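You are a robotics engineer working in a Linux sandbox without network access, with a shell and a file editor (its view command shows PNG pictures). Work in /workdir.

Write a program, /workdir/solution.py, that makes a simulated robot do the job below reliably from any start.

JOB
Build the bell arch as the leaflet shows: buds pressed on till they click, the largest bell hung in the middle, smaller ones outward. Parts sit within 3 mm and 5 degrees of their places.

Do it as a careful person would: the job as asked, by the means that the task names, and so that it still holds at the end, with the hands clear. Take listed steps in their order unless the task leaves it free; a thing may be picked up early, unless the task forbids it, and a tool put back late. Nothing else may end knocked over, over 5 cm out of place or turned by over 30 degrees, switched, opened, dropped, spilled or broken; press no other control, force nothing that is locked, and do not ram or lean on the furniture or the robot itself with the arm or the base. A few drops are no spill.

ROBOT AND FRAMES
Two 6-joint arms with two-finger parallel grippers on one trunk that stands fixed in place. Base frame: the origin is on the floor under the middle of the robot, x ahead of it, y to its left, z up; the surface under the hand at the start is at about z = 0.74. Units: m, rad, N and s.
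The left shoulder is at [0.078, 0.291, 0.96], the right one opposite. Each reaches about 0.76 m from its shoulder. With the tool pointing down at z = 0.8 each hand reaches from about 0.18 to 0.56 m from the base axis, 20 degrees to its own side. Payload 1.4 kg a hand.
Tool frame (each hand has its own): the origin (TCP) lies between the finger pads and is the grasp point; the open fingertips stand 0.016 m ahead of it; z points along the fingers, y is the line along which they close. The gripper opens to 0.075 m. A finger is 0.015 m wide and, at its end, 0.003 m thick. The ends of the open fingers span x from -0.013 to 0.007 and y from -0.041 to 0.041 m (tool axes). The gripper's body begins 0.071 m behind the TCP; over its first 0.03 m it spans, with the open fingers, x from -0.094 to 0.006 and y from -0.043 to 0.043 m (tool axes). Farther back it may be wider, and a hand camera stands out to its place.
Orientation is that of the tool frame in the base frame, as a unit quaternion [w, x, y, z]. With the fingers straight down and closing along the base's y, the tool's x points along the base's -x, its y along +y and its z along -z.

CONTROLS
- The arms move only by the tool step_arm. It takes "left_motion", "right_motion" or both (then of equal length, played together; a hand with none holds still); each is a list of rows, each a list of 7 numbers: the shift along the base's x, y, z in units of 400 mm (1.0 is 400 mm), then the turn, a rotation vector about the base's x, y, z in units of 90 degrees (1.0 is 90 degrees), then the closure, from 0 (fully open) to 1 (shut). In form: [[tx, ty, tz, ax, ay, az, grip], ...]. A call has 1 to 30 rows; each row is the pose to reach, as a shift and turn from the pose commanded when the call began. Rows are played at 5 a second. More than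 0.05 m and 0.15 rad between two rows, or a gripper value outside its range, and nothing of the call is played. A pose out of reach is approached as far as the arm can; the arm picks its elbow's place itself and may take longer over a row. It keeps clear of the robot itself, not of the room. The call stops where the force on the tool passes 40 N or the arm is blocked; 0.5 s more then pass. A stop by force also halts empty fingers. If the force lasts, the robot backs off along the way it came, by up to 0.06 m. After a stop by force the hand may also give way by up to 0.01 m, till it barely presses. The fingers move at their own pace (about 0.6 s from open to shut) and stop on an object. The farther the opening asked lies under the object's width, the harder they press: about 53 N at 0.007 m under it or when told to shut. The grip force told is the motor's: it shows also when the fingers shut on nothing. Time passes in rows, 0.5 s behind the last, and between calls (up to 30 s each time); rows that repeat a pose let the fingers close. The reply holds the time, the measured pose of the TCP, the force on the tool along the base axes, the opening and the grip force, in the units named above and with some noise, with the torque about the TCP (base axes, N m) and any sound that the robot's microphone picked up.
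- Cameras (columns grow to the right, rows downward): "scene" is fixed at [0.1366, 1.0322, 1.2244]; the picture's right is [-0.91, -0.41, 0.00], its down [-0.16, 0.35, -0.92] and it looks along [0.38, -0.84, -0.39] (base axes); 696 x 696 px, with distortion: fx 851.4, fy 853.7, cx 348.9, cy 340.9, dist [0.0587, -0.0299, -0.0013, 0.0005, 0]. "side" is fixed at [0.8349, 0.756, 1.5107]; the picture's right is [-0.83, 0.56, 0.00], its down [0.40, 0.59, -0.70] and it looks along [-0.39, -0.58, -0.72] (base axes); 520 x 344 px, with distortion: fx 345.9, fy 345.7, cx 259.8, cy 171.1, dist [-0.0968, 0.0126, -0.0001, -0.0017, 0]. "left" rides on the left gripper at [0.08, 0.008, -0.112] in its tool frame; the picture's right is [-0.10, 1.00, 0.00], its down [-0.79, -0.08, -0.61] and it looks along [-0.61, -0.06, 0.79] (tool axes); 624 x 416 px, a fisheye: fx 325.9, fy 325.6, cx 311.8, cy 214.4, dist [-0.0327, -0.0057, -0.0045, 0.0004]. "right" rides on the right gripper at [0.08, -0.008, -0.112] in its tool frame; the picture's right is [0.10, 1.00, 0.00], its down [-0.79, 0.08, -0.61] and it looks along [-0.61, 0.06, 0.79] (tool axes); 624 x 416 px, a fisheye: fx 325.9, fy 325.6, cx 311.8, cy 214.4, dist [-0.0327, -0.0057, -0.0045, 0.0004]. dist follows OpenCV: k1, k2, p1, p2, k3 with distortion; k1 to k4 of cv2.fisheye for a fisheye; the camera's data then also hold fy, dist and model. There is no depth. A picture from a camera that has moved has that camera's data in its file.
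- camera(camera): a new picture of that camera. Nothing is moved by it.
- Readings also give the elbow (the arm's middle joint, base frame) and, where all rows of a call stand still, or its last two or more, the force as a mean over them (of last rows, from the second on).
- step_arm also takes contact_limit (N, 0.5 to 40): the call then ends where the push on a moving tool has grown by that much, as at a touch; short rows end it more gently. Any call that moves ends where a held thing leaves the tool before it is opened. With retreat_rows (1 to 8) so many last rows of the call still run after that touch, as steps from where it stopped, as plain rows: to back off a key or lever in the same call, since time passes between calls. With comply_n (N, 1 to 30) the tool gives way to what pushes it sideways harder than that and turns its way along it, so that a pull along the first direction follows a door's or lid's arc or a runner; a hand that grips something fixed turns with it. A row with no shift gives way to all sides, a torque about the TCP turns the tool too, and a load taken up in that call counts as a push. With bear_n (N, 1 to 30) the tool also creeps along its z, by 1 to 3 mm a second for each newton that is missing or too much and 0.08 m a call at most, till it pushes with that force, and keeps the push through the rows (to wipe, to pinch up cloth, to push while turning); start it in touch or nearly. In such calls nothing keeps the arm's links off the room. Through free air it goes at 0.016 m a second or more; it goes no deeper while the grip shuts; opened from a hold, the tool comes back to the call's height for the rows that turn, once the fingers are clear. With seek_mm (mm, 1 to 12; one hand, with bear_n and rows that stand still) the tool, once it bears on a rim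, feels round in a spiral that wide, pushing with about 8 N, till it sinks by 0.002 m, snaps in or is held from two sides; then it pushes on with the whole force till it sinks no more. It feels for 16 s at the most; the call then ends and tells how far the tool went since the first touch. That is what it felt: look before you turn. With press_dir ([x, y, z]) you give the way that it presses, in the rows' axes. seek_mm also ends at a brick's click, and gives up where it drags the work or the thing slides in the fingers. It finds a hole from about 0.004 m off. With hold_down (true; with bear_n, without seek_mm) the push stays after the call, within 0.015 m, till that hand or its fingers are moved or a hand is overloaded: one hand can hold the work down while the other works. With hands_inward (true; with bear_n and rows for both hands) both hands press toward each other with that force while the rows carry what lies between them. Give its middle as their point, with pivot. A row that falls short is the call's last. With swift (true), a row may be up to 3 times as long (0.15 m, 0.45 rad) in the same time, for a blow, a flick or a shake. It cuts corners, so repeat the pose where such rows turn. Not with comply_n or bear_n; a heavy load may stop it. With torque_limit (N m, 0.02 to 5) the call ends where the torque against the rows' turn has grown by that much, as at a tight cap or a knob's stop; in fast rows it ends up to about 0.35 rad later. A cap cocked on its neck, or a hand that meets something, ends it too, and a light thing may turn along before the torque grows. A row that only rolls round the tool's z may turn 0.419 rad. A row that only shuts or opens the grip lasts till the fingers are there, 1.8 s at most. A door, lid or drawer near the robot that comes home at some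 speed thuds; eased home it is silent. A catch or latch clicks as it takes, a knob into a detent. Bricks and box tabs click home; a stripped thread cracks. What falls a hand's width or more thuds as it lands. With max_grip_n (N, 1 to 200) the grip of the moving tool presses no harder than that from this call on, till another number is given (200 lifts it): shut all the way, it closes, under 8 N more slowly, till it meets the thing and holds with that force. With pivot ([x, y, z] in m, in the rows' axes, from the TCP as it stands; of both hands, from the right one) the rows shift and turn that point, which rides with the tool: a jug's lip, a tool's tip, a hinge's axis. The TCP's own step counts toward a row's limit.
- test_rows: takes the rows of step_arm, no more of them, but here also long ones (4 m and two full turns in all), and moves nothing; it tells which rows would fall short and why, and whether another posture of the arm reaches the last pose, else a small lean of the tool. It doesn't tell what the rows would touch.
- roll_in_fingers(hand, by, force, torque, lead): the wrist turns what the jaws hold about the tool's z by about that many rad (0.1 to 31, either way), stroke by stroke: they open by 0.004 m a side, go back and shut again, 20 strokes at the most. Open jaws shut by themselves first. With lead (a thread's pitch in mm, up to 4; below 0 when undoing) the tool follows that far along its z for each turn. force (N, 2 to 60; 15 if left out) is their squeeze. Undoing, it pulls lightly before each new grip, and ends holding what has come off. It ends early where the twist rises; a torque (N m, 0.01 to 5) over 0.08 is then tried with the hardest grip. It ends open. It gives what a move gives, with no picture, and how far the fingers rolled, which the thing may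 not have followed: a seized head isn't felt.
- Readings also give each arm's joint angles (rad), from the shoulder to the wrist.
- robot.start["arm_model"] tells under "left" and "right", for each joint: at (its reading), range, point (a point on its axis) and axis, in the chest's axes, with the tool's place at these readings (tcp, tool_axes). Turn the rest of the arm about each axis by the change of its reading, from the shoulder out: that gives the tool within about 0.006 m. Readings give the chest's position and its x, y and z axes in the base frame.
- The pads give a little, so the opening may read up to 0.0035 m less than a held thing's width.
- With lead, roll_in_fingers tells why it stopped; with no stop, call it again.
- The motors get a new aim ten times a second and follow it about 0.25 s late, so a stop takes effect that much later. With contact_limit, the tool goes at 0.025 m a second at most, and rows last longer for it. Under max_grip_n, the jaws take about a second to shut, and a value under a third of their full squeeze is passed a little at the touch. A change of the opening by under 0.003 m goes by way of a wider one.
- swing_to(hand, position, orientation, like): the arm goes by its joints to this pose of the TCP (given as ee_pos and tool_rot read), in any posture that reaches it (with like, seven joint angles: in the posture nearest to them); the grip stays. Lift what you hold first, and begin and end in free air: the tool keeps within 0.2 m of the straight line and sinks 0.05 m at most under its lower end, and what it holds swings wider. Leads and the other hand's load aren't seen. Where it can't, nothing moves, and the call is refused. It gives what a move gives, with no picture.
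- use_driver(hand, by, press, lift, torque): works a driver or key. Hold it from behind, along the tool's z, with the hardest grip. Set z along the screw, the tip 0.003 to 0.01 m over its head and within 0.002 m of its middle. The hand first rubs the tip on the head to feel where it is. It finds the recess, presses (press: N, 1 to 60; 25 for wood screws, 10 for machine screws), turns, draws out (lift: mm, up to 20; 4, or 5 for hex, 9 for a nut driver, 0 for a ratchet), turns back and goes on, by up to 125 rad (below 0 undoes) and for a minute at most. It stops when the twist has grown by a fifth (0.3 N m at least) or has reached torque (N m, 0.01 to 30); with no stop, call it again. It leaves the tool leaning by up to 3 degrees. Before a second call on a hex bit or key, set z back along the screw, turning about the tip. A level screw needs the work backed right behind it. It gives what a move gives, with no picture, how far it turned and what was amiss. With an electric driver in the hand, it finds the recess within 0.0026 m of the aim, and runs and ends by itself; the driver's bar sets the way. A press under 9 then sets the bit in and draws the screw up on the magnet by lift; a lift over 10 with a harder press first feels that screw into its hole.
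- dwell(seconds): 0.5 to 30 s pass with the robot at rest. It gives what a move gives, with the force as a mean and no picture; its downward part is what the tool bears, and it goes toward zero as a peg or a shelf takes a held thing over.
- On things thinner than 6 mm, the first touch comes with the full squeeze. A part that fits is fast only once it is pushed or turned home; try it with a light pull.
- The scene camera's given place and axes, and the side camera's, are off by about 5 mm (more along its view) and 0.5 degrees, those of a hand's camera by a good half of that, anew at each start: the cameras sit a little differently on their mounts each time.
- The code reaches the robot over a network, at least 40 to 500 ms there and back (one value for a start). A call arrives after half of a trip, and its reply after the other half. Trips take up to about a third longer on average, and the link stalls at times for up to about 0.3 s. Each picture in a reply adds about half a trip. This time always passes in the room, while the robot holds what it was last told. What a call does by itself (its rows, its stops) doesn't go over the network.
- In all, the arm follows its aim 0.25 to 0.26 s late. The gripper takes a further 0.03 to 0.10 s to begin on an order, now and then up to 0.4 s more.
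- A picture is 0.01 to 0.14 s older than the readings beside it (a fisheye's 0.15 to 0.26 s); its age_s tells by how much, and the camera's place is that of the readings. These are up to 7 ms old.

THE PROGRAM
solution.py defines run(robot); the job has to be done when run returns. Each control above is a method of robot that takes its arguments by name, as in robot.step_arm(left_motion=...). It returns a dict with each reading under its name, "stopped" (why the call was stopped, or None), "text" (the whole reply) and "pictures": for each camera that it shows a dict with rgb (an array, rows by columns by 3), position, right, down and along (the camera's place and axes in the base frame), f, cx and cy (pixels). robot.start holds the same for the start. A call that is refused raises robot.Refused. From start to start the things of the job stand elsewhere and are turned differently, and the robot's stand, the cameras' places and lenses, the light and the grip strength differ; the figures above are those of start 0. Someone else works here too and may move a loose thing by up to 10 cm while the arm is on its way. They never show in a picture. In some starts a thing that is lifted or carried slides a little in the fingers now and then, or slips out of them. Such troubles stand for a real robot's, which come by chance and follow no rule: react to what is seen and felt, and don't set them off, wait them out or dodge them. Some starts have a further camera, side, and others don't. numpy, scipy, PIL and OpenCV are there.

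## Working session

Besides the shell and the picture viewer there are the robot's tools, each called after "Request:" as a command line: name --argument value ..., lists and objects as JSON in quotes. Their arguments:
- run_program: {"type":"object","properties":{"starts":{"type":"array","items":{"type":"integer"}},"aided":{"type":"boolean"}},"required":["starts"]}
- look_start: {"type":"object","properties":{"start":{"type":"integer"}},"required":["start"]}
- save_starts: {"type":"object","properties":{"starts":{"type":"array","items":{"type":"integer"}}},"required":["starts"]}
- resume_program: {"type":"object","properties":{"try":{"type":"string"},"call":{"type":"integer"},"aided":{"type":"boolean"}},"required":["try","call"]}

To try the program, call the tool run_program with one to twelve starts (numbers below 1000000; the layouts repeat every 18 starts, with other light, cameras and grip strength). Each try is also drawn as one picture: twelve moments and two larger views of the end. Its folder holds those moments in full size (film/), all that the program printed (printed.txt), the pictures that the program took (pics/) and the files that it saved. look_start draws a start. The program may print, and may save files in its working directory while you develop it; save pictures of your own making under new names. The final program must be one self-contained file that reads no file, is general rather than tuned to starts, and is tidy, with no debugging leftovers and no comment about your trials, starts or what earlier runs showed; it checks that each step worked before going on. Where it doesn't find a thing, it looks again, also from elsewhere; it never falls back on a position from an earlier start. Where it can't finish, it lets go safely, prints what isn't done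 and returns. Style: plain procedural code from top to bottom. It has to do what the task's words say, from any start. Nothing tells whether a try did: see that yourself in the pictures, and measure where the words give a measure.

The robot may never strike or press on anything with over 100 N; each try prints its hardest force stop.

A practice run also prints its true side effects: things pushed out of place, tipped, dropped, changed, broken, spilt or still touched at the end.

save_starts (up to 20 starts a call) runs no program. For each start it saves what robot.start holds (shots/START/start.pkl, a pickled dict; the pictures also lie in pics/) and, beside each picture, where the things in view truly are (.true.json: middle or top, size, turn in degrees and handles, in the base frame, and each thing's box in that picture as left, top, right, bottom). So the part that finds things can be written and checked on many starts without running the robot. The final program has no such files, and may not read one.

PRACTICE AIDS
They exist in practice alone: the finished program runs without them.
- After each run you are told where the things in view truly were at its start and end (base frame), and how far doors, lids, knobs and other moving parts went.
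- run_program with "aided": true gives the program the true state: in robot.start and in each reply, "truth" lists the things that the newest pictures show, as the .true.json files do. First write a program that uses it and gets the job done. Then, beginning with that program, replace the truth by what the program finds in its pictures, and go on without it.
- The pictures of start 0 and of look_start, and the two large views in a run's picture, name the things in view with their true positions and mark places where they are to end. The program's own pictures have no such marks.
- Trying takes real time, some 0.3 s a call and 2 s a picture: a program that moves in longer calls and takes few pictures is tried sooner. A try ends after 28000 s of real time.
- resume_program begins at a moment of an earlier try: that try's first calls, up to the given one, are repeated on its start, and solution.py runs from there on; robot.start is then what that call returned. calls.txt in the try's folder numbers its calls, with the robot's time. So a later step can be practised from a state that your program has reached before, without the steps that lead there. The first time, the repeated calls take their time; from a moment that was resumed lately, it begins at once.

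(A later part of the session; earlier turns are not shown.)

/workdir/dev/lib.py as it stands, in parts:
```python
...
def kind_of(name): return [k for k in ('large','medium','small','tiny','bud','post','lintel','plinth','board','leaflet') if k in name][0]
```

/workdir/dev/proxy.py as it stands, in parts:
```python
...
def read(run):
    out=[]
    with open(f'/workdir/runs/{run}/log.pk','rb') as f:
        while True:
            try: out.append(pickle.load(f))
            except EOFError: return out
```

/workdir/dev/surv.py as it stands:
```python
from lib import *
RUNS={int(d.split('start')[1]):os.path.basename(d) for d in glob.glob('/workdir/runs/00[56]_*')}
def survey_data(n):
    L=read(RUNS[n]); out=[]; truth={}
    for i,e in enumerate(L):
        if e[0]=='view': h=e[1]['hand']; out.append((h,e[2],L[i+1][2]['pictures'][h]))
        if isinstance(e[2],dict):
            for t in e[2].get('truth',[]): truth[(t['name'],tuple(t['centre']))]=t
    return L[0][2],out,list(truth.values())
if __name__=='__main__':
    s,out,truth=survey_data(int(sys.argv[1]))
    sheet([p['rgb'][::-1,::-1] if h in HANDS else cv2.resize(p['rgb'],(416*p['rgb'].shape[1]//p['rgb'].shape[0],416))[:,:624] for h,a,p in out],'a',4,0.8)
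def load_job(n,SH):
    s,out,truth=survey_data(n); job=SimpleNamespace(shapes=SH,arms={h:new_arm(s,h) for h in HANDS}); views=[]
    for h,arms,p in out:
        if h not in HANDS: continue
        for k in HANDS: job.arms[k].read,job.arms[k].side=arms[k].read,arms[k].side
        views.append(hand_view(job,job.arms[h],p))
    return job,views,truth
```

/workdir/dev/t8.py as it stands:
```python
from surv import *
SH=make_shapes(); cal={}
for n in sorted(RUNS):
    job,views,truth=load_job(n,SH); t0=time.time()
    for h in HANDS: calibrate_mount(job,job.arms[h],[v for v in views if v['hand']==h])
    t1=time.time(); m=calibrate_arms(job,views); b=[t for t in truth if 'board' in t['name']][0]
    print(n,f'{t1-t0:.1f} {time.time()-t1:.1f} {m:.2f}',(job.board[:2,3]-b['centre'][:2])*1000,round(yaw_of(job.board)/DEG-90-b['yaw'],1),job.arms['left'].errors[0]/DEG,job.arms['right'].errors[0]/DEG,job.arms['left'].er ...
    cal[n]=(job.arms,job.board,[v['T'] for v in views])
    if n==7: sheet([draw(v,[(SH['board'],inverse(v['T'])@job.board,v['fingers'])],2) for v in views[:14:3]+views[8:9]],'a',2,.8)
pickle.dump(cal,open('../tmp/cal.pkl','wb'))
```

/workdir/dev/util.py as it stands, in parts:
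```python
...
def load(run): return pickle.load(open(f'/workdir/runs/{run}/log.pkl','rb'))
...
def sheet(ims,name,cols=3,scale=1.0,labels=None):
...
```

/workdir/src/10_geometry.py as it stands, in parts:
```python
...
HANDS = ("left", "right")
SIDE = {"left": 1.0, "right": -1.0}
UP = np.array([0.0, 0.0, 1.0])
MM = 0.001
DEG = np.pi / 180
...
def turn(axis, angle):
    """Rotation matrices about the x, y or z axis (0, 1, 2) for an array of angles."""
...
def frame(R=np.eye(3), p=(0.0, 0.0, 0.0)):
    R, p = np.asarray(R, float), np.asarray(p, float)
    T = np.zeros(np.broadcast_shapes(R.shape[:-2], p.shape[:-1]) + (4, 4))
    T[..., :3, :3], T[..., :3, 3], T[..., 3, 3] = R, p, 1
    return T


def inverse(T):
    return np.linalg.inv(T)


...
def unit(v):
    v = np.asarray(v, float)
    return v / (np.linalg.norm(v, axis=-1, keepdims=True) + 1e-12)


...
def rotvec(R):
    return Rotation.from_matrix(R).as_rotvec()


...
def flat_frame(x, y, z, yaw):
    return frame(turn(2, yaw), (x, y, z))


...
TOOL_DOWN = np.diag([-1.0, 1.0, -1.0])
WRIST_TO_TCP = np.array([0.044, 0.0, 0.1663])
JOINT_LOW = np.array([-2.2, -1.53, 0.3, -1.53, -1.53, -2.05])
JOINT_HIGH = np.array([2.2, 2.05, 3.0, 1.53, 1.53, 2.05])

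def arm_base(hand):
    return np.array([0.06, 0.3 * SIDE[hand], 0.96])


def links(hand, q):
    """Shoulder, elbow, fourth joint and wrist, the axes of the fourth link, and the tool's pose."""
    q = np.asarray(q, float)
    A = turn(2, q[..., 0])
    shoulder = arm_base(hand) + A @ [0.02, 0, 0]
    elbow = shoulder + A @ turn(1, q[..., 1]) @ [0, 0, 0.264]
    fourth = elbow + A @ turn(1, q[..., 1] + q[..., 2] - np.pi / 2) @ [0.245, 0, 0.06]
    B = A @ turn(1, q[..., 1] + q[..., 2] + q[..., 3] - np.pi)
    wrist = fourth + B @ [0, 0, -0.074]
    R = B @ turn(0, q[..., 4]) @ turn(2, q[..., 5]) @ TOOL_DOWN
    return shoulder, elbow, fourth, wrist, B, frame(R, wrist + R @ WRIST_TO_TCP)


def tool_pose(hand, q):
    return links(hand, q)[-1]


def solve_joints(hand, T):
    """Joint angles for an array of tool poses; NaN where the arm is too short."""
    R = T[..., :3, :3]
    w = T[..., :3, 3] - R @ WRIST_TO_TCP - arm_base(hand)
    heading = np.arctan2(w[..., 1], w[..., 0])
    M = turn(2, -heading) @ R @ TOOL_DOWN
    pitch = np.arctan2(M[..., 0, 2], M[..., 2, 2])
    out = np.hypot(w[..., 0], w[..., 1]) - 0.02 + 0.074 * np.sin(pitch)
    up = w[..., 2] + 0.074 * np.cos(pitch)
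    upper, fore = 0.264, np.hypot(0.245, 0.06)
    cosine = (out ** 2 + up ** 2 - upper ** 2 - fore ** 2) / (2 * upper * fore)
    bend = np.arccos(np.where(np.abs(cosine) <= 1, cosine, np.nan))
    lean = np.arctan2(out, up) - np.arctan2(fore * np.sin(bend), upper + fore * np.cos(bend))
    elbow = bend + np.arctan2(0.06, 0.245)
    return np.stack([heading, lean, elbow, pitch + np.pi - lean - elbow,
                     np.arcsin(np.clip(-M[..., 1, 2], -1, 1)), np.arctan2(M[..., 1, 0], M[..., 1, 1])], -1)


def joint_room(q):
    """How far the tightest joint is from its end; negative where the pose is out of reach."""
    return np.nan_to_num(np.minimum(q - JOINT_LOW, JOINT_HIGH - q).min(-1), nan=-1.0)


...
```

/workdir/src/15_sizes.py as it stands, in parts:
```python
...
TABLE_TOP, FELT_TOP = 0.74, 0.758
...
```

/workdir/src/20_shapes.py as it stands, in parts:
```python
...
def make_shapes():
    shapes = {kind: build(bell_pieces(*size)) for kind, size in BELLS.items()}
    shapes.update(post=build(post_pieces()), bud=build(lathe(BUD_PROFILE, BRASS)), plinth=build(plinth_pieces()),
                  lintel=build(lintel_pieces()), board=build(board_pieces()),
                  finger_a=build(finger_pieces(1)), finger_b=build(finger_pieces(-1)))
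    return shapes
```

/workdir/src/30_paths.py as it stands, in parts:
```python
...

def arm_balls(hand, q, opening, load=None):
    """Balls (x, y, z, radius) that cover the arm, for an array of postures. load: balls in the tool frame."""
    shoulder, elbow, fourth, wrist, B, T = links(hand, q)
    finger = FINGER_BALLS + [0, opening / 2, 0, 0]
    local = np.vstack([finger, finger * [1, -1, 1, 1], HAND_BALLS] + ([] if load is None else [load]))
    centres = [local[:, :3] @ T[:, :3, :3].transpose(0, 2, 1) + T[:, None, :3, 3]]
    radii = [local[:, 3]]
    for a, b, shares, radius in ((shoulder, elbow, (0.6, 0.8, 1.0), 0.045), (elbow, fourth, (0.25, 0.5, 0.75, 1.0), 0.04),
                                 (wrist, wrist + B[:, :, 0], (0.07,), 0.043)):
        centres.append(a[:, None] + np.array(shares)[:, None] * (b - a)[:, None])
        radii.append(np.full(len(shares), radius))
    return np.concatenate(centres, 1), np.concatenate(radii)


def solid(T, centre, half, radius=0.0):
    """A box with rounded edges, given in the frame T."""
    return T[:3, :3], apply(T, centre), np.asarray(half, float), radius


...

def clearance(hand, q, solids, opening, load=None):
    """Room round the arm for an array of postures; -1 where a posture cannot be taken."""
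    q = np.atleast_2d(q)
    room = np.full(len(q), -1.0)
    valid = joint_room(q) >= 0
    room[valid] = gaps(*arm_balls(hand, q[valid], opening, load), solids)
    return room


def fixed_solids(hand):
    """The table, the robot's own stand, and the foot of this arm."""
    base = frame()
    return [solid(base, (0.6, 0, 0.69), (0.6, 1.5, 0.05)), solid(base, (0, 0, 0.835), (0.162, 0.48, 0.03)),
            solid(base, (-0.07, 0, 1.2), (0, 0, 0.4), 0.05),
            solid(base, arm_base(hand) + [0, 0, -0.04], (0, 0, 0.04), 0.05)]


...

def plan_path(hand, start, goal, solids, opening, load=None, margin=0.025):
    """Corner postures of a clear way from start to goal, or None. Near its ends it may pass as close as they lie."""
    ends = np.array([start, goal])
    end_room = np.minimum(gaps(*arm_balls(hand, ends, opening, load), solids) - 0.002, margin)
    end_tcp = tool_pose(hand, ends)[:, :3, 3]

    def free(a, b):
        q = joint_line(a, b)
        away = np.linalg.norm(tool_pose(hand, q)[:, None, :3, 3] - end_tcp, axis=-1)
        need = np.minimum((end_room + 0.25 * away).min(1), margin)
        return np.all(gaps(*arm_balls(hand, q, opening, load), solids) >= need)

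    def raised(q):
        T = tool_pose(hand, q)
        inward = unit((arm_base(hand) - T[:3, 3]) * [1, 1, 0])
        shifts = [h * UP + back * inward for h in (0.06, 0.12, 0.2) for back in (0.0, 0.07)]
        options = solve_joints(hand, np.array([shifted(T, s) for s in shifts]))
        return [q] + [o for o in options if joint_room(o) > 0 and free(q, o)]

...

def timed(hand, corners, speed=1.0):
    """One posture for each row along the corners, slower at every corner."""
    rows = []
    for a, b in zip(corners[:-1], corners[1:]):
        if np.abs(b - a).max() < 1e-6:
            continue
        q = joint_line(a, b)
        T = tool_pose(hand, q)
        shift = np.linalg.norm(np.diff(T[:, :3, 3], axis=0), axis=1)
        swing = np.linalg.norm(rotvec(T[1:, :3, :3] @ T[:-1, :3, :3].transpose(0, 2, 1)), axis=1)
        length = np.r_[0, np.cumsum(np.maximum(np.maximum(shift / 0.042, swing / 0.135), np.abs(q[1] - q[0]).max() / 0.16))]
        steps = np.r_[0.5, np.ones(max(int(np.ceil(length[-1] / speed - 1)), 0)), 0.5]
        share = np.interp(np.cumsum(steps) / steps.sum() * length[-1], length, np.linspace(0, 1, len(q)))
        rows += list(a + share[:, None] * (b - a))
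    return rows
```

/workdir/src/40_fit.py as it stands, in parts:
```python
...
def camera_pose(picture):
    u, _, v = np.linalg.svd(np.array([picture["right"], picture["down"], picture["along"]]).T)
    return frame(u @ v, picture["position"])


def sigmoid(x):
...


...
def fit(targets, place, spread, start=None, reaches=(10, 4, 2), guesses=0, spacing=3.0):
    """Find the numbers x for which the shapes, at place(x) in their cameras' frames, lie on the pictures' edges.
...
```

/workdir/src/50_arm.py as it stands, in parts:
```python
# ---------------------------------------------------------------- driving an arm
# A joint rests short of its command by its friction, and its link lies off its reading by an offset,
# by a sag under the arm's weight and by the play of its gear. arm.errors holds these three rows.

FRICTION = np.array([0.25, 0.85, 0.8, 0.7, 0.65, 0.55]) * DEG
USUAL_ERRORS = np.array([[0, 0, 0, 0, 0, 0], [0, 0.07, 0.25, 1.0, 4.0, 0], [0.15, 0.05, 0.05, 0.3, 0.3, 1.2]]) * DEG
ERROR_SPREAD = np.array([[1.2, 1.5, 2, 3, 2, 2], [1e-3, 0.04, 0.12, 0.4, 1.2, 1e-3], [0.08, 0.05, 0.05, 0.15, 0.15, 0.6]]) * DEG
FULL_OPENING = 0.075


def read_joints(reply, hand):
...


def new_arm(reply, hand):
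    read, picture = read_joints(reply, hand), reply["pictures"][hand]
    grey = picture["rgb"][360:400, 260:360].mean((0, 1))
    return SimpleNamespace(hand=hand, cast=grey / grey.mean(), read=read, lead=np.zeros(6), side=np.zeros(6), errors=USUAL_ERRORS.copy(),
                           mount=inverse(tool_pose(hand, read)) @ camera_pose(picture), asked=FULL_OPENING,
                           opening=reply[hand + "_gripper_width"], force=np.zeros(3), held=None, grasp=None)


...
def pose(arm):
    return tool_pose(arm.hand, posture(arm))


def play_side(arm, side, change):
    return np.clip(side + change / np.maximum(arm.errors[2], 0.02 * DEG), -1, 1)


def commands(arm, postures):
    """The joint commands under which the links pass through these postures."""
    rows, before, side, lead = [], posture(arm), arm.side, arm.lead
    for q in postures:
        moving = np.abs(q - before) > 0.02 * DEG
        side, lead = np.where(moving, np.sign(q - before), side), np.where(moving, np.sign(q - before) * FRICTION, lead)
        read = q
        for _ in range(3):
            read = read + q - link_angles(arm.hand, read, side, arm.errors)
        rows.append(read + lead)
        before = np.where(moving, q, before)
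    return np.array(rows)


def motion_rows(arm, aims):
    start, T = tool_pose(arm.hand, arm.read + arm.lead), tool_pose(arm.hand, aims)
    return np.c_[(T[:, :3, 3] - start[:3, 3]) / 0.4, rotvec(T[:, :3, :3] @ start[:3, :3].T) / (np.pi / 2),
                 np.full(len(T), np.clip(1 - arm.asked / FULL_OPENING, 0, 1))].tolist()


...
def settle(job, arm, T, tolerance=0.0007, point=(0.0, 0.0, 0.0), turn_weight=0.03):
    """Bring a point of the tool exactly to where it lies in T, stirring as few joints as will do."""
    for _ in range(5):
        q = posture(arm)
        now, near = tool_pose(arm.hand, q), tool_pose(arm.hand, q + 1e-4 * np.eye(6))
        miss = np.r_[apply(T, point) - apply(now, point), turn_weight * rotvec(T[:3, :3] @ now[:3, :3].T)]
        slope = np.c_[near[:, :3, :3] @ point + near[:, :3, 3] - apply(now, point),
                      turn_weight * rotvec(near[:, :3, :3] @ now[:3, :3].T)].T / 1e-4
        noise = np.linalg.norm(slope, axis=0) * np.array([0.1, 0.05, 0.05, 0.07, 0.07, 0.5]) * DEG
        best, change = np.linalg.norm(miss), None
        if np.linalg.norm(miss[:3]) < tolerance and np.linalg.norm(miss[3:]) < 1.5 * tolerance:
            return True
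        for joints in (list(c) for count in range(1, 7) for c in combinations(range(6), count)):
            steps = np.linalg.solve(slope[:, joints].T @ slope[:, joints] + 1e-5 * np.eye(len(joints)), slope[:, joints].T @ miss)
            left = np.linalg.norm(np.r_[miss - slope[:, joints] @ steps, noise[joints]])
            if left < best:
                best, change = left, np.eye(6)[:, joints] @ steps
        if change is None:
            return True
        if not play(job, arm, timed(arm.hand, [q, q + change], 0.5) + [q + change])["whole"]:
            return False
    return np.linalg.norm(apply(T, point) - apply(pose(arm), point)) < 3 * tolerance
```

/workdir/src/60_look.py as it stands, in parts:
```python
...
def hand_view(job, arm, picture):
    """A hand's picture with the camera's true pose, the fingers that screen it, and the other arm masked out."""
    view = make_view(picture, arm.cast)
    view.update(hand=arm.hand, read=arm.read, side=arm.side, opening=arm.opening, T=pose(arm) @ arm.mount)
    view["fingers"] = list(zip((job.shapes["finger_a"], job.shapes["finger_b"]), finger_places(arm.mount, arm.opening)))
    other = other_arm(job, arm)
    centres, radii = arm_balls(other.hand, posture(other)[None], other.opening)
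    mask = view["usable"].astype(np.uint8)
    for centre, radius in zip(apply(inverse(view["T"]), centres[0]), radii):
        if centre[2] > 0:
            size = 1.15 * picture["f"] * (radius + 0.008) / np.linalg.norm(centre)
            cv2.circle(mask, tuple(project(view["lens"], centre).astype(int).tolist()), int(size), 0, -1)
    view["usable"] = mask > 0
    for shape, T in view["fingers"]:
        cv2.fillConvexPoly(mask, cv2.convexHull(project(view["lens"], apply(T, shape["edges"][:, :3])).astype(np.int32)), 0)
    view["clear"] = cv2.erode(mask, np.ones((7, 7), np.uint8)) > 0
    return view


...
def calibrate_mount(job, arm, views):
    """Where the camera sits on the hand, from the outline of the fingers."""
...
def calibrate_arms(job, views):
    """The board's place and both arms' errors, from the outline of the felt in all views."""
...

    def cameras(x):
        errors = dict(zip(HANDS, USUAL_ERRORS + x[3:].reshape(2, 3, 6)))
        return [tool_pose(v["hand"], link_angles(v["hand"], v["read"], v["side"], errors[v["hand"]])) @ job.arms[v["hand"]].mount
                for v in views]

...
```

```bash
cd /workdir
awk '/^(start )?(2|7|14)\b/{p=1} {print}' tmp/layouts.txt | head -5; grep -n "" tmp/layouts.txt | wc -l; python - <<'E'
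import re
t=open('/workdir/tmp/layouts.txt').read()
print(t[:1500])
E
```

```text
[(696, 696, 3), (696, 696, 3), (696, 696, 3), (696, 696, 3), (696, 696, 3), (696, 696, 3), (696, 696, 3), (696, 696, 3), (696, 696, 3), (696, 696, 3), (696, 696, 3), (696, 696, 3), (696, 696, 3), (696, 696, 3), (696, 696, 3), (696, 696, 3), (696, 696, 3), (696, 696, 3)]
--- 0 [0.1366, 1.0322, 1.2244] ['000_scene.png', '000_left.png', '000_right.png', '000_side.png']
   blue felt board    [0.411, 0.198, 0.755] [0.86, 0.32, 0.031] -90.0 0
   brass bud          [0.282, -0.159, 0.778] [0.022, 0.022, 0.041] -107.0 0
   brass bud          [0.555, 0.435, 0.778] [0.022, 0.022, 0.041] 67.0 0
275
[(696, 696, 3), (696, 696, 3), (696, 696, 3), (696, 696, 3), (696, 696, 3), (696, 696, 3), (696, 696, 3), (696, 696, 3), (696, 696, 3), (696, 696, 3), (696, 696, 3), (696, 696, 3), (696, 696, 3), (696, 696, 3), (696, 696, 3), (696, 696, 3), (696, 696, 3), (696, 696, 3)]
--- 0 [0.1366, 1.0322, 1.2244] ['000_scene.png', '000_left.png', '000_right.png', '000_side.png']
   blue felt board    [0.411, 0.198, 0.755] [0.86, 0.32, 0.031] -90.0 0
   brass bud          [0.282, -0.159, 0.778] [0.022, 0.022, 0.041] -107.0 0
   brass bud          [0.555, 0.435, 0.778] [0.022, 0.022, 0.041] 67.0 0
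   large brass bell   [0.446, 0.565, 0.789] [0.043, 0.043, 0.061] -78.0 0
   lintel             [0.326, 0.198, 0.799] [0.37, 0.061, 0.064] -90.0 0
   medium brass bell  [0.419, 0.445, 0.786] [0.036, 0.036, 0.055] -21.0 0
   medium brass bell  [0.627, -0.156, 0.75] [0.036, 0.036, 0.055] 82.0 106
   rosewood plinth    [0.481, 0.198, 0.775] [0.39, 0.1, 0.035] -90.0 0
   small brass bell   [0.363, -0.058, 0.783] [0.03, 0.03, 0.05] 144.0 0
   small brass bell   [0.633, 0.5, 0.748] [0.03, 0.03, 0.05] -94.0 104
   tiny brass bell    [0.311, -0.052, 0.78] [0.024, 0.024, 0.045] -90.0 0
   tiny brass bell    [0.343, -0.231, 0.78] [0.024, 0.024, 0.045] 163.0 0
   turned post        [0.398, -0.205, 0.847] [0.03, 0.029, 0.179] -97.0 0
   turned post        [0.562, 0.586, 0.847] [0.03, 0.029, 0.179] -155.0 0
--- 1 [0.1723, -0.7521, 1.2075] ['000_scene.png', '000_left.png', '000_right.png', '000_side.png']
   bl
```

```bash
cd /workdir/dev; cat > t17.py <<'E'
from surv import *
ims=[]
for n in (2,7,14):
    s,out,truth=survey_data(n)
    for h,a,p in out:
        if h in('scene','side'): ims.append(cv2.resize(p['rgb'],None,fx=696/p['rgb'].shape[1],fy=696/p['rgb'].shape[1])[-460:])
    print(n,[(kind_of(t['name']),np.round(t['centre'],3).tolist(),t['yaw']) for t in truth if any(k in t['name'] for k in ('plinth','lintel','board','leaflet')) and t['centre'][1]>-.4])
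sheet(ims,'a',2,1)
E
python t17.py
```

```text
2 [('plinth', [0.459, 0.2, 0.775], 101.0), ('lintel', [0.29, 0.209, 0.799], -90.0), ('board', [0.374, 0.21, 0.755], -90.0), ('leaflet', [0.69, 0.342, 0.873], -82.0)]
7 [('plinth', [0.614, 0.083, 0.772], 8.0), ('lintel', [0.328, 0.206, 0.799], -90.0), ('board', [0.412, 0.207, 0.755], -90.0), ('leaflet', [0.715, 0.42, 0.873], -85.0)]
14 [('plinth', [0.589, 0.158, 0.775], 88.0), ('lintel', [0.344, 0.145, 0.79], 91.0), ('board', [0.468, 0.174, 0.755], -91.0), ('leaflet', [0.788, 0.178, 0.873], -84.0)]
```

View /workdir/tmp/a.png

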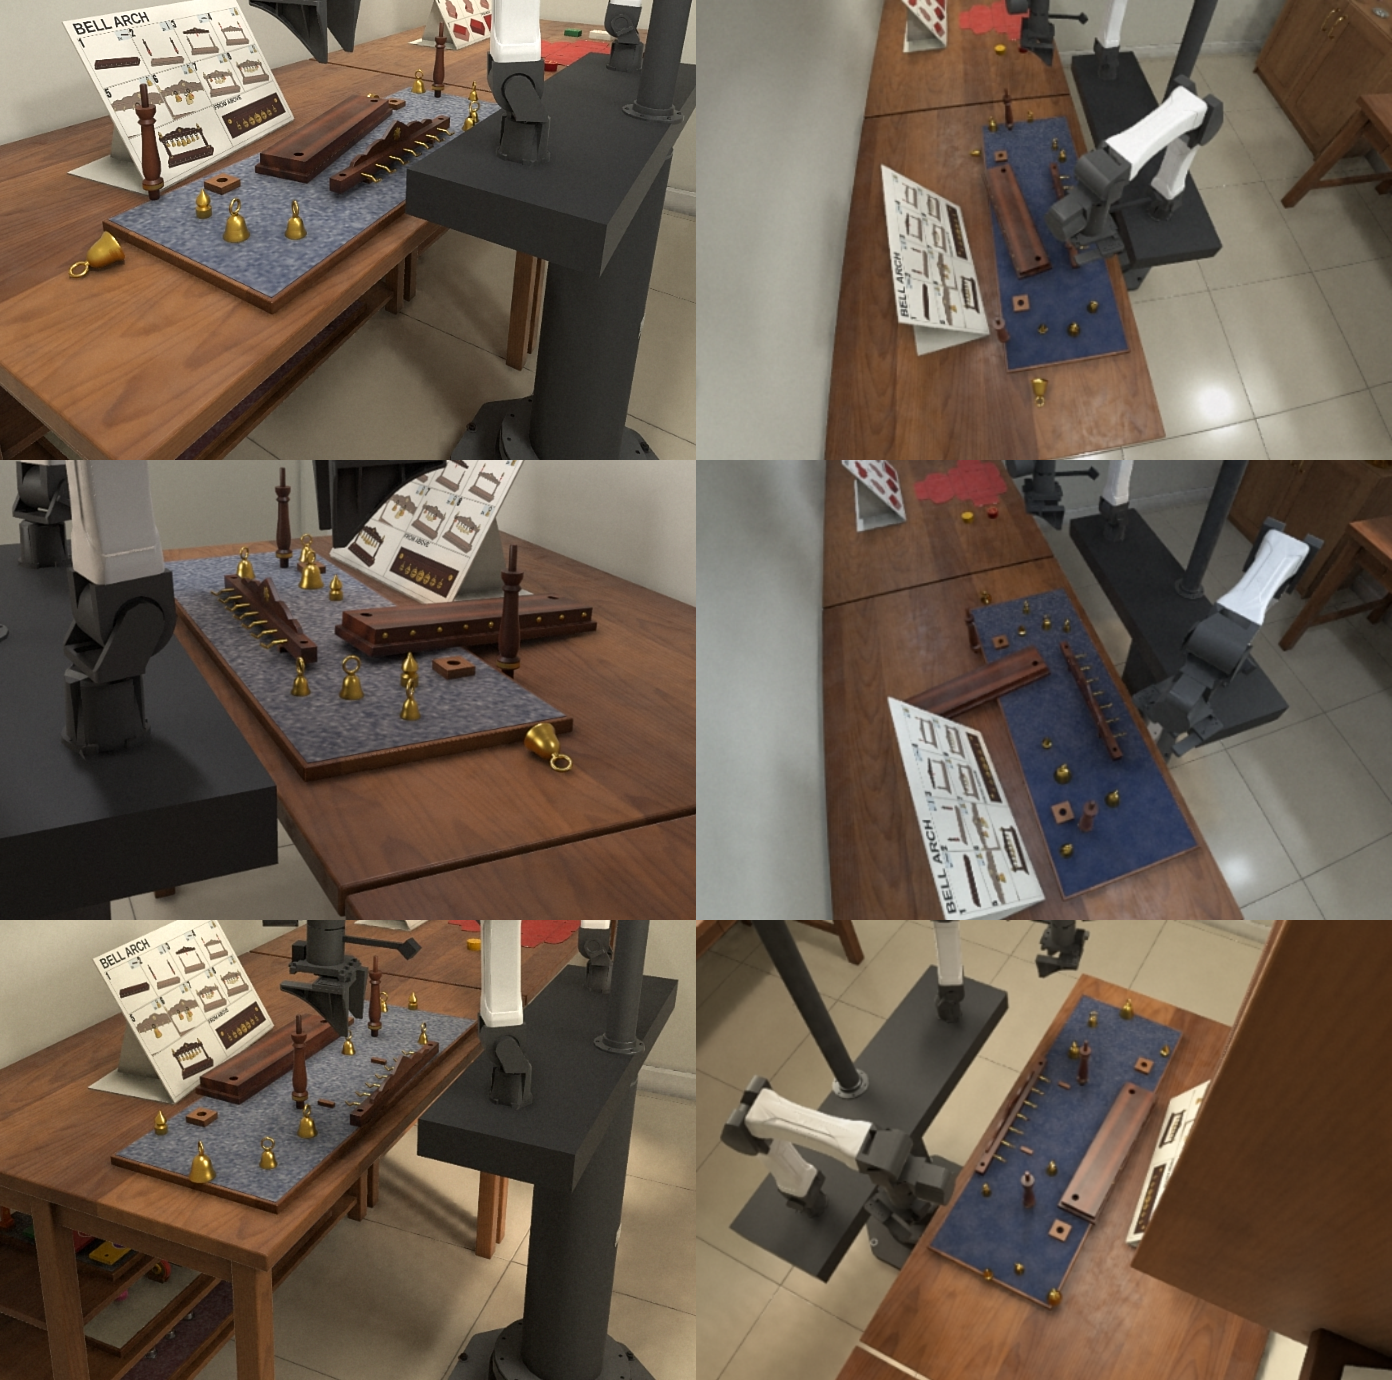

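```bash
cd /workdir; cp -r src tmp/src_v0; python - <<'E'
import re
p='src/10_geometry.py'; t=open(p).read()
t=t[:t.index('def arm_base(hand):')]+'''def arm_base(hand):
    return frame(p=(0.06, 0.3 * SIDE[hand], 0.96))


def links(base, q):
    """Shoulder, elbow, fourth joint and wrist, the axes of the fourth link, and the tool's pose."""
    q = np.asarray(q, float)
    A = base[:3, :3] @ turn(2, q[..., 0])
    shoulder = base[:3, 3] + A @ [0.02, 0, 0]
    elbow = shoulder + A @ turn(1, q[..., 1]) @ [0, 0, 0.264]
    fourth = elbow + A @ turn(1, q[..., 1] + q[..., 2] - np.pi / 2) @ [0.245, 0, 0.06]
    B = A @ turn(1, q[..., 1] + q[..., 2] + q[..., 3] - np.pi)
    wrist = fourth + B @ [0, 0, -0.074]
    R = B @ turn(0, q[..., 4]) @ turn(2, q[..., 5]) @ TOOL_DOWN
    return shoulder, elbow, fourth, wrist, B, frame(R, wrist + R @ WRIST_TO_TCP)


def tool_pose(base, q):
    return links(base, q)[-1]


def solve_joints(base, T):
    """Joint angles for an array of tool poses; NaN where the arm is too short."""
    T = inverse(base) @ T
    R = T[..., :3, :3]
    w = T[..., :3, 3] - R @ WRIST_TO_TCP
    heading = np.arctan2(w[..., 1], w[..., 0])
    M = turn(2, -heading) @ R @ TOOL_DOWN
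    pitch = np.arctan2(M[..., 0, 2], M[..., 2, 2])
    out = np.hypot(w[..., 0], w[..., 1]) - 0.02 + 0.074 * np.sin(pitch)
    up = w[..., 2] + 0.074 * np.cos(pitch)
    upper, fore = 0.264, np.hypot(0.245, 0.06)
    cosine = (out ** 2 + up ** 2 - upper ** 2 - fore ** 2) / (2 * upper * fore)
    bend = np.arccos(np.where(np.abs(cosine) <= 1, cosine, np.nan))
    lean = np.arctan2(out, up) - np.arctan2(fore * np.sin(bend), upper + fore * np.cos(bend))
    elbow = bend + np.arctan2(0.06, 0.245)
    return np.stack([heading, lean, elbow, pitch + np.pi - lean - elbow,
                     np.arcsin(np.clip(-M[..., 1, 2], -1, 1)), np.arctan2(M[..., 1, 0], M[..., 1, 1])], -1)


def joint_room(arm, q):
    """How far the tightest joint is from its end; negative where the pose is out of reach."""
    low, high = JOINT_LOW + np.maximum(arm.offsets, 0), JOINT_HIGH + np.minimum(arm.offsets, 0)
    return np.nan_to_num(np.minimum(q - low, high - q).min(-1), nan=-1.0)


def tool_axes(yaw, tilt, roll=0.0):
    """Tool axes: heading yaw, fingers tilted forward from straight down, then rolled about themselves."""
    return turn(2, yaw) @ turn(1, -np.asarray(tilt, float)) @ turn(2, roll) @ TOOL_DOWN


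def gravity_torques(q):
    """Rough torques of the arm's own weight about its joints."""
    shoulder, elbow, fourth, wrist, B, T = links(frame(), q)
    side = turn(2, q[0])[:, 1]
    joints = [(shoulder, side), (elbow, side), (fourth, side), (wrist, B[:, 0])]
    masses = [(1.2, (shoulder + elbow) / 2), (1.0, (elbow + fourth) / 2), (0.45, (fourth + wrist) / 2),
              (1.1, wrist + 0.06 * T[:3, 2])]
    torques = np.zeros(6)
    for j, (point, axis) in enumerate(joints):
        moment = sum(mass * (centre - point) for mass, centre in masses[j:])
        torques[j + 1] = 9.81 * (moment[0] * axis[1] - moment[1] * axis[0])
    return torques
'''
open(p,'w').write(t)

p='src/30_paths.py'; t=open(p).read()
t=t.replace('def arm_balls(hand,','def arm_balls(arm,').replace('links(hand, q)','links(arm.base, q)').replace('def clearance(hand,','def clearance(arm,').replace('arm_balls(hand,','arm_balls(arm,')
t=t.replace('joint_room(q)','joint_room(arm, q)').replace('joint_room(o)','joint_room(arm, o)').replace('def plan_path(hand,','def plan_path(arm,').replace('tool_pose(hand,','tool_pose(arm.base,').replace('solve_joints(hand,','solve_joints(arm.base,').replace('def timed(hand,','def timed(arm,')
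t=t.replace('unit((arm_base(hand) - T[:3, 3]) * [1, 1, 0])','unit((arm.base - T)[:3, 3] * [1, 1, 0])').replace('solid(base, arm_base(hand) + [0, 0, -0.04],','solid(arm_base(hand), (0, 0, -0.04),')
open(p,'w').write(t)

p='src/50_arm.py'; t=open(p).read()
a=t.index('# A joint rests'); b=t.index('FULL_OPENING = ')
t=t[:a]+'''# A joint rests short of its command by its friction, and its link lies off its reading by an offset,
# by a sag under the arm's weight and by the play of its gear. The readings are true near the ready posture.

FRICTION = np.array([0.25, 0.85, 0.8, 0.7, 0.65, 0.55]) * DEG
GEAR_PLAY = np.array([0.15, 0.03, 0.05, 0.06, 0.08, 0.08]) * DEG
USUAL_OFFSETS, USUAL_SAG = np.array([0, 0.21, -0.1, -0.87, 0, 0]) * DEG, np.array([0, 0.03, 0.24, 0.4, 1.5, 0]) * DEG
READY = solve_joints(frame(), frame(TOOL_DOWN, (0.24, 0, 0.02)))
ERROR_SPREAD = np.r_[np.array([0.4, 0.25, 0.5, 3, 1.2, 2.2]) * DEG, 1.3 * MM, 1.0 * MM, 0.6 * MM, 0.3 * DEG, 1.0 * DEG]
'''+t[b:]
a=t.index('def new_arm'); b=t.index('def commands')
t=t[:a]+'''def with_errors(arm, errors):
    """A copy of the arm with these joint offsets, shift of the base and extra sag of the wrist."""
    shift = (tool_pose(frame(), READY) - tool_pose(frame(), READY + errors[:6]))[:3, 3] + errors[6:9] + 0.0052 * UP
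    base = frame(turn(1, -1.0 * DEG), arm_base(arm.hand)[:3, 3] + shift)
    return SimpleNamespace(**dict(vars(arm), base=base, offsets=USUAL_OFFSETS + errors[:6], sag=USUAL_SAG + np.r_[0, 0, 0, errors[9:], 0]))


def new_arm(reply, hand):
    read, picture = read_joints(reply, hand), reply["pictures"][hand]
    grey = picture["rgb"][360:400, 260:360].mean((0, 1))
    arm = SimpleNamespace(hand=hand, cast=grey / grey.mean(), read=read, lead=np.zeros(6), side=np.zeros(6), asked=FULL_OPENING,
                          mount=inverse(tool_pose(arm_base(hand), read)) @ camera_pose(picture),
                          opening=reply[hand + "_gripper_width"], force=np.zeros(3), held=None, grasp=None)
    return with_errors(arm, np.zeros(len(ERROR_SPREAD)))


def link_angles(arm, read, side):
    return read + arm.offsets + arm.sag * gravity_torques(read) - GEAR_PLAY * side


def posture(arm):
    return link_angles(arm, arm.read, arm.side)


def pose(arm):
    return tool_pose(arm.base, posture(arm))


def play_side(side, change):
    return np.clip(side + change / GEAR_PLAY, -1, 1)


'''+t[b:]
t=t.replace('link_angles(arm.hand, read, side, arm.errors)','link_angles(arm, read, side)').replace('play_side(arm, ','play_side(')
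t=t.replace('start, T = tool_pose(arm.hand, arm.read + arm.lead), tool_pose(arm.hand, aims)','start, T = tool_pose(arm_base(arm.hand), arm.read + arm.lead), tool_pose(arm_base(arm.hand), aims)')
t=t.replace('tool_pose(arm.hand,','tool_pose(arm.base,').replace('timed(arm.hand,','timed(arm,')
open(p,'w').write(t)

p='src/60_look.py'; t=open(p).read()
t=t.replace('arm_balls(other.hand,','arm_balls(other,')
a=t.index('    def cameras(x):')
t=t[:a]+'''    def arms(x):
        return {hand: with_errors(job.arms[hand], errors) for hand, errors in zip(HANDS, x[3:].reshape(2, -1))}

    def cameras(arms):
        return np.array([tool_pose(arm.base, link_angles(arm, view["read"], view["side"])) @ arm.mount
                         for view in views for arm in [arms[view["hand"]]]])

    def board(x):
        return flat_frame(x0 + x[0], y0 + x[1], FELT_TOP, yaw0 + x[2])

    targets = [(view, job.shapes["board"], view["fingers"]) for view in views]
    found = fit(targets, lambda x: inverse(cameras(arms(x))) @ board(x), np.r_[0.02, 0.02, 0.05, ERROR_SPREAD, ERROR_SPREAD],
                reaches=(60, 40, 20, 10, 5, 3), spacing=8.0)
    job.arms, job.board = arms(found["x"]), board(found["x"])
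    for view, T in zip(views, cameras(job.arms)):
        view["T"] = T
    return found["match"]
'''
open(p,'w').write(t)
p='dev/t8.py'; t=open(p).read()
t=t.replace("job.arms['left'].errors[0]/DEG,job.arms['right'].errors[0]/DEG,job.arms['left'].errors[2,5]/DEG)","job.arms['left'].offsets/DEG,job.arms['right'].offsets/DEG,job.arms['left'].sag[3:5]/DEG,job.arms['right'].sag[3:5]/DEG)")
open(p,'w').write(t)
E
cd dev; python t8.py
```

```text
0 0.3 1.1 0.70 [-1.68  1.52] 0.1 [ 0.29  0.72  0.84  1.26 -0.94 -2.63] [-0.46  0.55 -1.01  0.89  1.09 -0.85] [0.2  1.14] [0.2  0.07]
1 0.3 1.0 0.73 [-0.15 -0.24] 0.2 [-0.31  0.33 -1.43 -1.71  1.66  0.04] [-0.12  0.55  0.59 -3.94 -0.4  -3.88] [0.26 1.12] [0.04 0.92]
2 0.3 1.0 0.68 [-0.77  0.35] 0.4 [-0.05  0.24 -0.76  1.59  0.64 -0.64] [-0.01  0.38 -1.1  -3.75  0.68  2.13] [0.31 0.15] [ 0.27 -0.55]
3 0.3 0.9 0.72 [-1.91  0.36] -0.4 [ 0.17  0.42  0.2  -2.94 -1.82  1.97] [-0.28  0.64 -2.02 -0.13  1.54 -0.58] [0.12 0.78] [0.1  0.63]
4 0.3 1.0 0.75 [0.05 1.2 ] -0.1 [ 0.2   0.33  0.16  0.78 -1.15 -0.64] [ 0.28  0.83 -0.58 -2.25 -1.15 -2.84] [0.03 0.87] [-0.12  0.07]
5 0.3 1.1 0.66 [ 0.01 -0.9 ] -0.3 [-0.05  0.21 -0.74 -0.62  0.45  1.85] [-0.3   0.5  -0.32  0.27  1.68 -1.5 ] [0.34 0.42] [0.16 0.54]
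6 0.4 1.3 0.69 [-0.89  0.27] 0.7 [ 0.61  1.44 -3.88 -6.61 -0.55  3.52] [-0.    0.6  -1.46 -0.61  0.52  1.09] [ 0.35 -0.38] [0.23 1.41]
7 0.3 1.0 0.70 [-1.07  0.51] 0.4 [ 0.38  0.24 -1.59  0.38 -1.73  2.08] [ 0.18  0.87  0.94 -3.39 -1.    0.38] [0.19 1.47] [0.01 0.71]
8 0.3 0.9 0.77 [-0.1   0.62] -0.5 [-0.11  0.55 -1.19  0.17  0.39 -0.9 ] [ 0.44  0.16 -0.19 -5.   -0.8  -1.73] [0.24 1.62] [0.02 1.36]
11 0.4 1.1 0.73 [-2.15 -0.71] -0.2 [ 0.28  0.78 -0.8   0.8  -0.04 -2.9 ] [-0.48  1.2   0.01  0.6   2.41 -4.29] [0.18 1.43] [0.07 0.78]
12 0.3 1.0 0.68 [0.56 1.86] -0.1 [ 0.24  0.39 -0.79  3.05 -1.75 -1.09] [-0.06  1.27 -0.25 -7.15  0.    0.92] [0.2  0.34] [-0.08  0.73]
13 0.3 1.1 0.68 [ 0.37 -0.08] -0.1 [ 0.19  0.26 -0.63  0.46 -0.85  1.96] [-0.45  0.94 -1.26  1.45  1.67  1.1 ] [0.08 0.55] [0.15 0.99]
14 0.3 1.0 0.51 [ 0.91 -0.85] 0.2 [ 0.1   0.55 -0.28 -0.09 -0.75 -1.56] [ 0.3  -0.07 -1.91  4.61 -0.5  -1.67] [0.23 0.02] [0.32 0.31]
16 0.3 0.9 0.82 [-1.74  0.54] 0.2 [ 0.25  0.7  -1.06 -0.12  0.12 -1.84] [-0.08  0.24  1.34 -1.51  0.52  3.68] [0.41 0.73] [0.07 0.49]
17 0.3 0.9 0.70 [-0.63 -0.53] -0.5 [-0.34  0.18  1.14 -0.4   0.54 -1.14] [-0.26  0.49 -0.69  1.27  0.6   2.37] [0.03 0.85] [0.34 0.12]
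```

```bash
cd /workdir; sed -i 's/0.24, 0.4, 1.5, 0\]/0.24, 0.25, 0.8, 0]/' src/50_arm.py; cd dev; cat > t18.py <<'E'
import surv,lib
from surv import *
SH=make_shapes(); F=pickle.load(open('../tmp/free.pkl','rb')); E0=ERROR_SPREAD.copy()
jobs={}
for n in sorted(F):
    job,views,truth=load_job(n,SH)
    for h in HANDS: calibrate_mount(job,job.arms[h],[v for v in views if v['hand']==h])
    out=[]
    for f in (1,.5,.25,.12):
        lib.ERROR_SPREAD=E0*f; j=SimpleNamespace(**vars(job)); vs=[dict(v) for v in views]
        m=calibrate_arms(j,vs)
        out.append([np.r_[(v['T'][:3,3]-e[3][:3,3])*1000,rotvec(v['T'][:3,:3]@e[3][:3,:3].T)/DEG] for v,e in zip(vs,F[n])])
    jobs[n]=out
A=np.array(list(jobs.values()))
for k in range(4): print(A[:,k].mean((0,1)),A[:,k].std((0,1)),np.abs(A[:,k]).max((0,1)))
E
python t18.py
```

```text
[-0.25 -0.15 -0.35  0.04  0.    0.02] [2.64 1.85 1.63 0.25 0.32 0.36] [10.85  7.31  6.04  1.31  1.47  0.93]
[-0.12 -0.19 -0.28  0.05 -0.01  0.02] [2.48 1.82 1.53 0.25 0.3  0.34] [11.01  6.72  6.08  1.29  1.52  0.82]
[-0.08 -0.26 -0.15  0.05 -0.04  0.02] [2.42 1.76 1.49 0.24 0.3  0.32] [11.19  6.47  6.16  1.27  1.56  0.84]
[-0.09 -0.34  0.01  0.06 -0.05  0.02] [2.38 1.73 1.5  0.24 0.29 0.32] [11.35  6.24  6.16  1.25  1.61  0.82]
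```

```bash
cd /workdir; python - <<'E'
p='src/50_arm.py'; t=open(p).read()
open(p,'w').write(t)
p='src/60_look.py'; t=open(p).read()
t=t.replace('np.r_[0.02, 0.02, 0.05, ERROR_SPREAD, ERROR_SPREAD]','0.3 * np.r_[0.03, 0.03, 0.1, ERROR_SPREAD, ERROR_SPREAD]')
open(p,'w').write(t)
E
cd dev; cat > t19.py <<'E'
from surv import *
SH=make_shapes(); ims=[]
for n in (3,7,8,11,13,14,16,17):
    job,views,truth=load_job(n,SH)
    if n==13: print([t for t in truth if 'post' in t['name']])
    for v in (views[2],views[9]):
        logs=np.log(cv2.GaussianBlur(v['rgb'],(0,0),0.9)+4); red,yellow=logs[...,0]-logs[...,1],logs[...,1]-logs[...,2]
        rose=v['stuff'][...,0]*sigmoid((0.85*red-yellow)/.03)
        m=np.dstack([rose,v['stuff'][...,1],v['stuff'][...,2]*.6])*255*v['clear'][...,None]
        ims+=[(255*(v['rgb']/255).clip(0,1)**.7)[300::-1,::-1].astype(np.uint8),m[300::-1,::-1].astype(np.uint8)]
sheet(ims,'a',4,.72)
E
python t19.py
```

```text
[{'name': 'turned post', 'centre': [0.662, 0.219, 0.807], 'size': [0.03, 0.029, 0.179], 'yaw': -54.0, 'tilt': 46, 'foot_top_z': [0.73, 0.884]}, {'name': 'turned post', 'centre': [0.619, -0.054, 0.83], 'size': [0.03, 0.029, 0.179], 'yaw': -23.0, 'tilt': 0, 'foot_top_z': [0.74, 0.919]}]
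```

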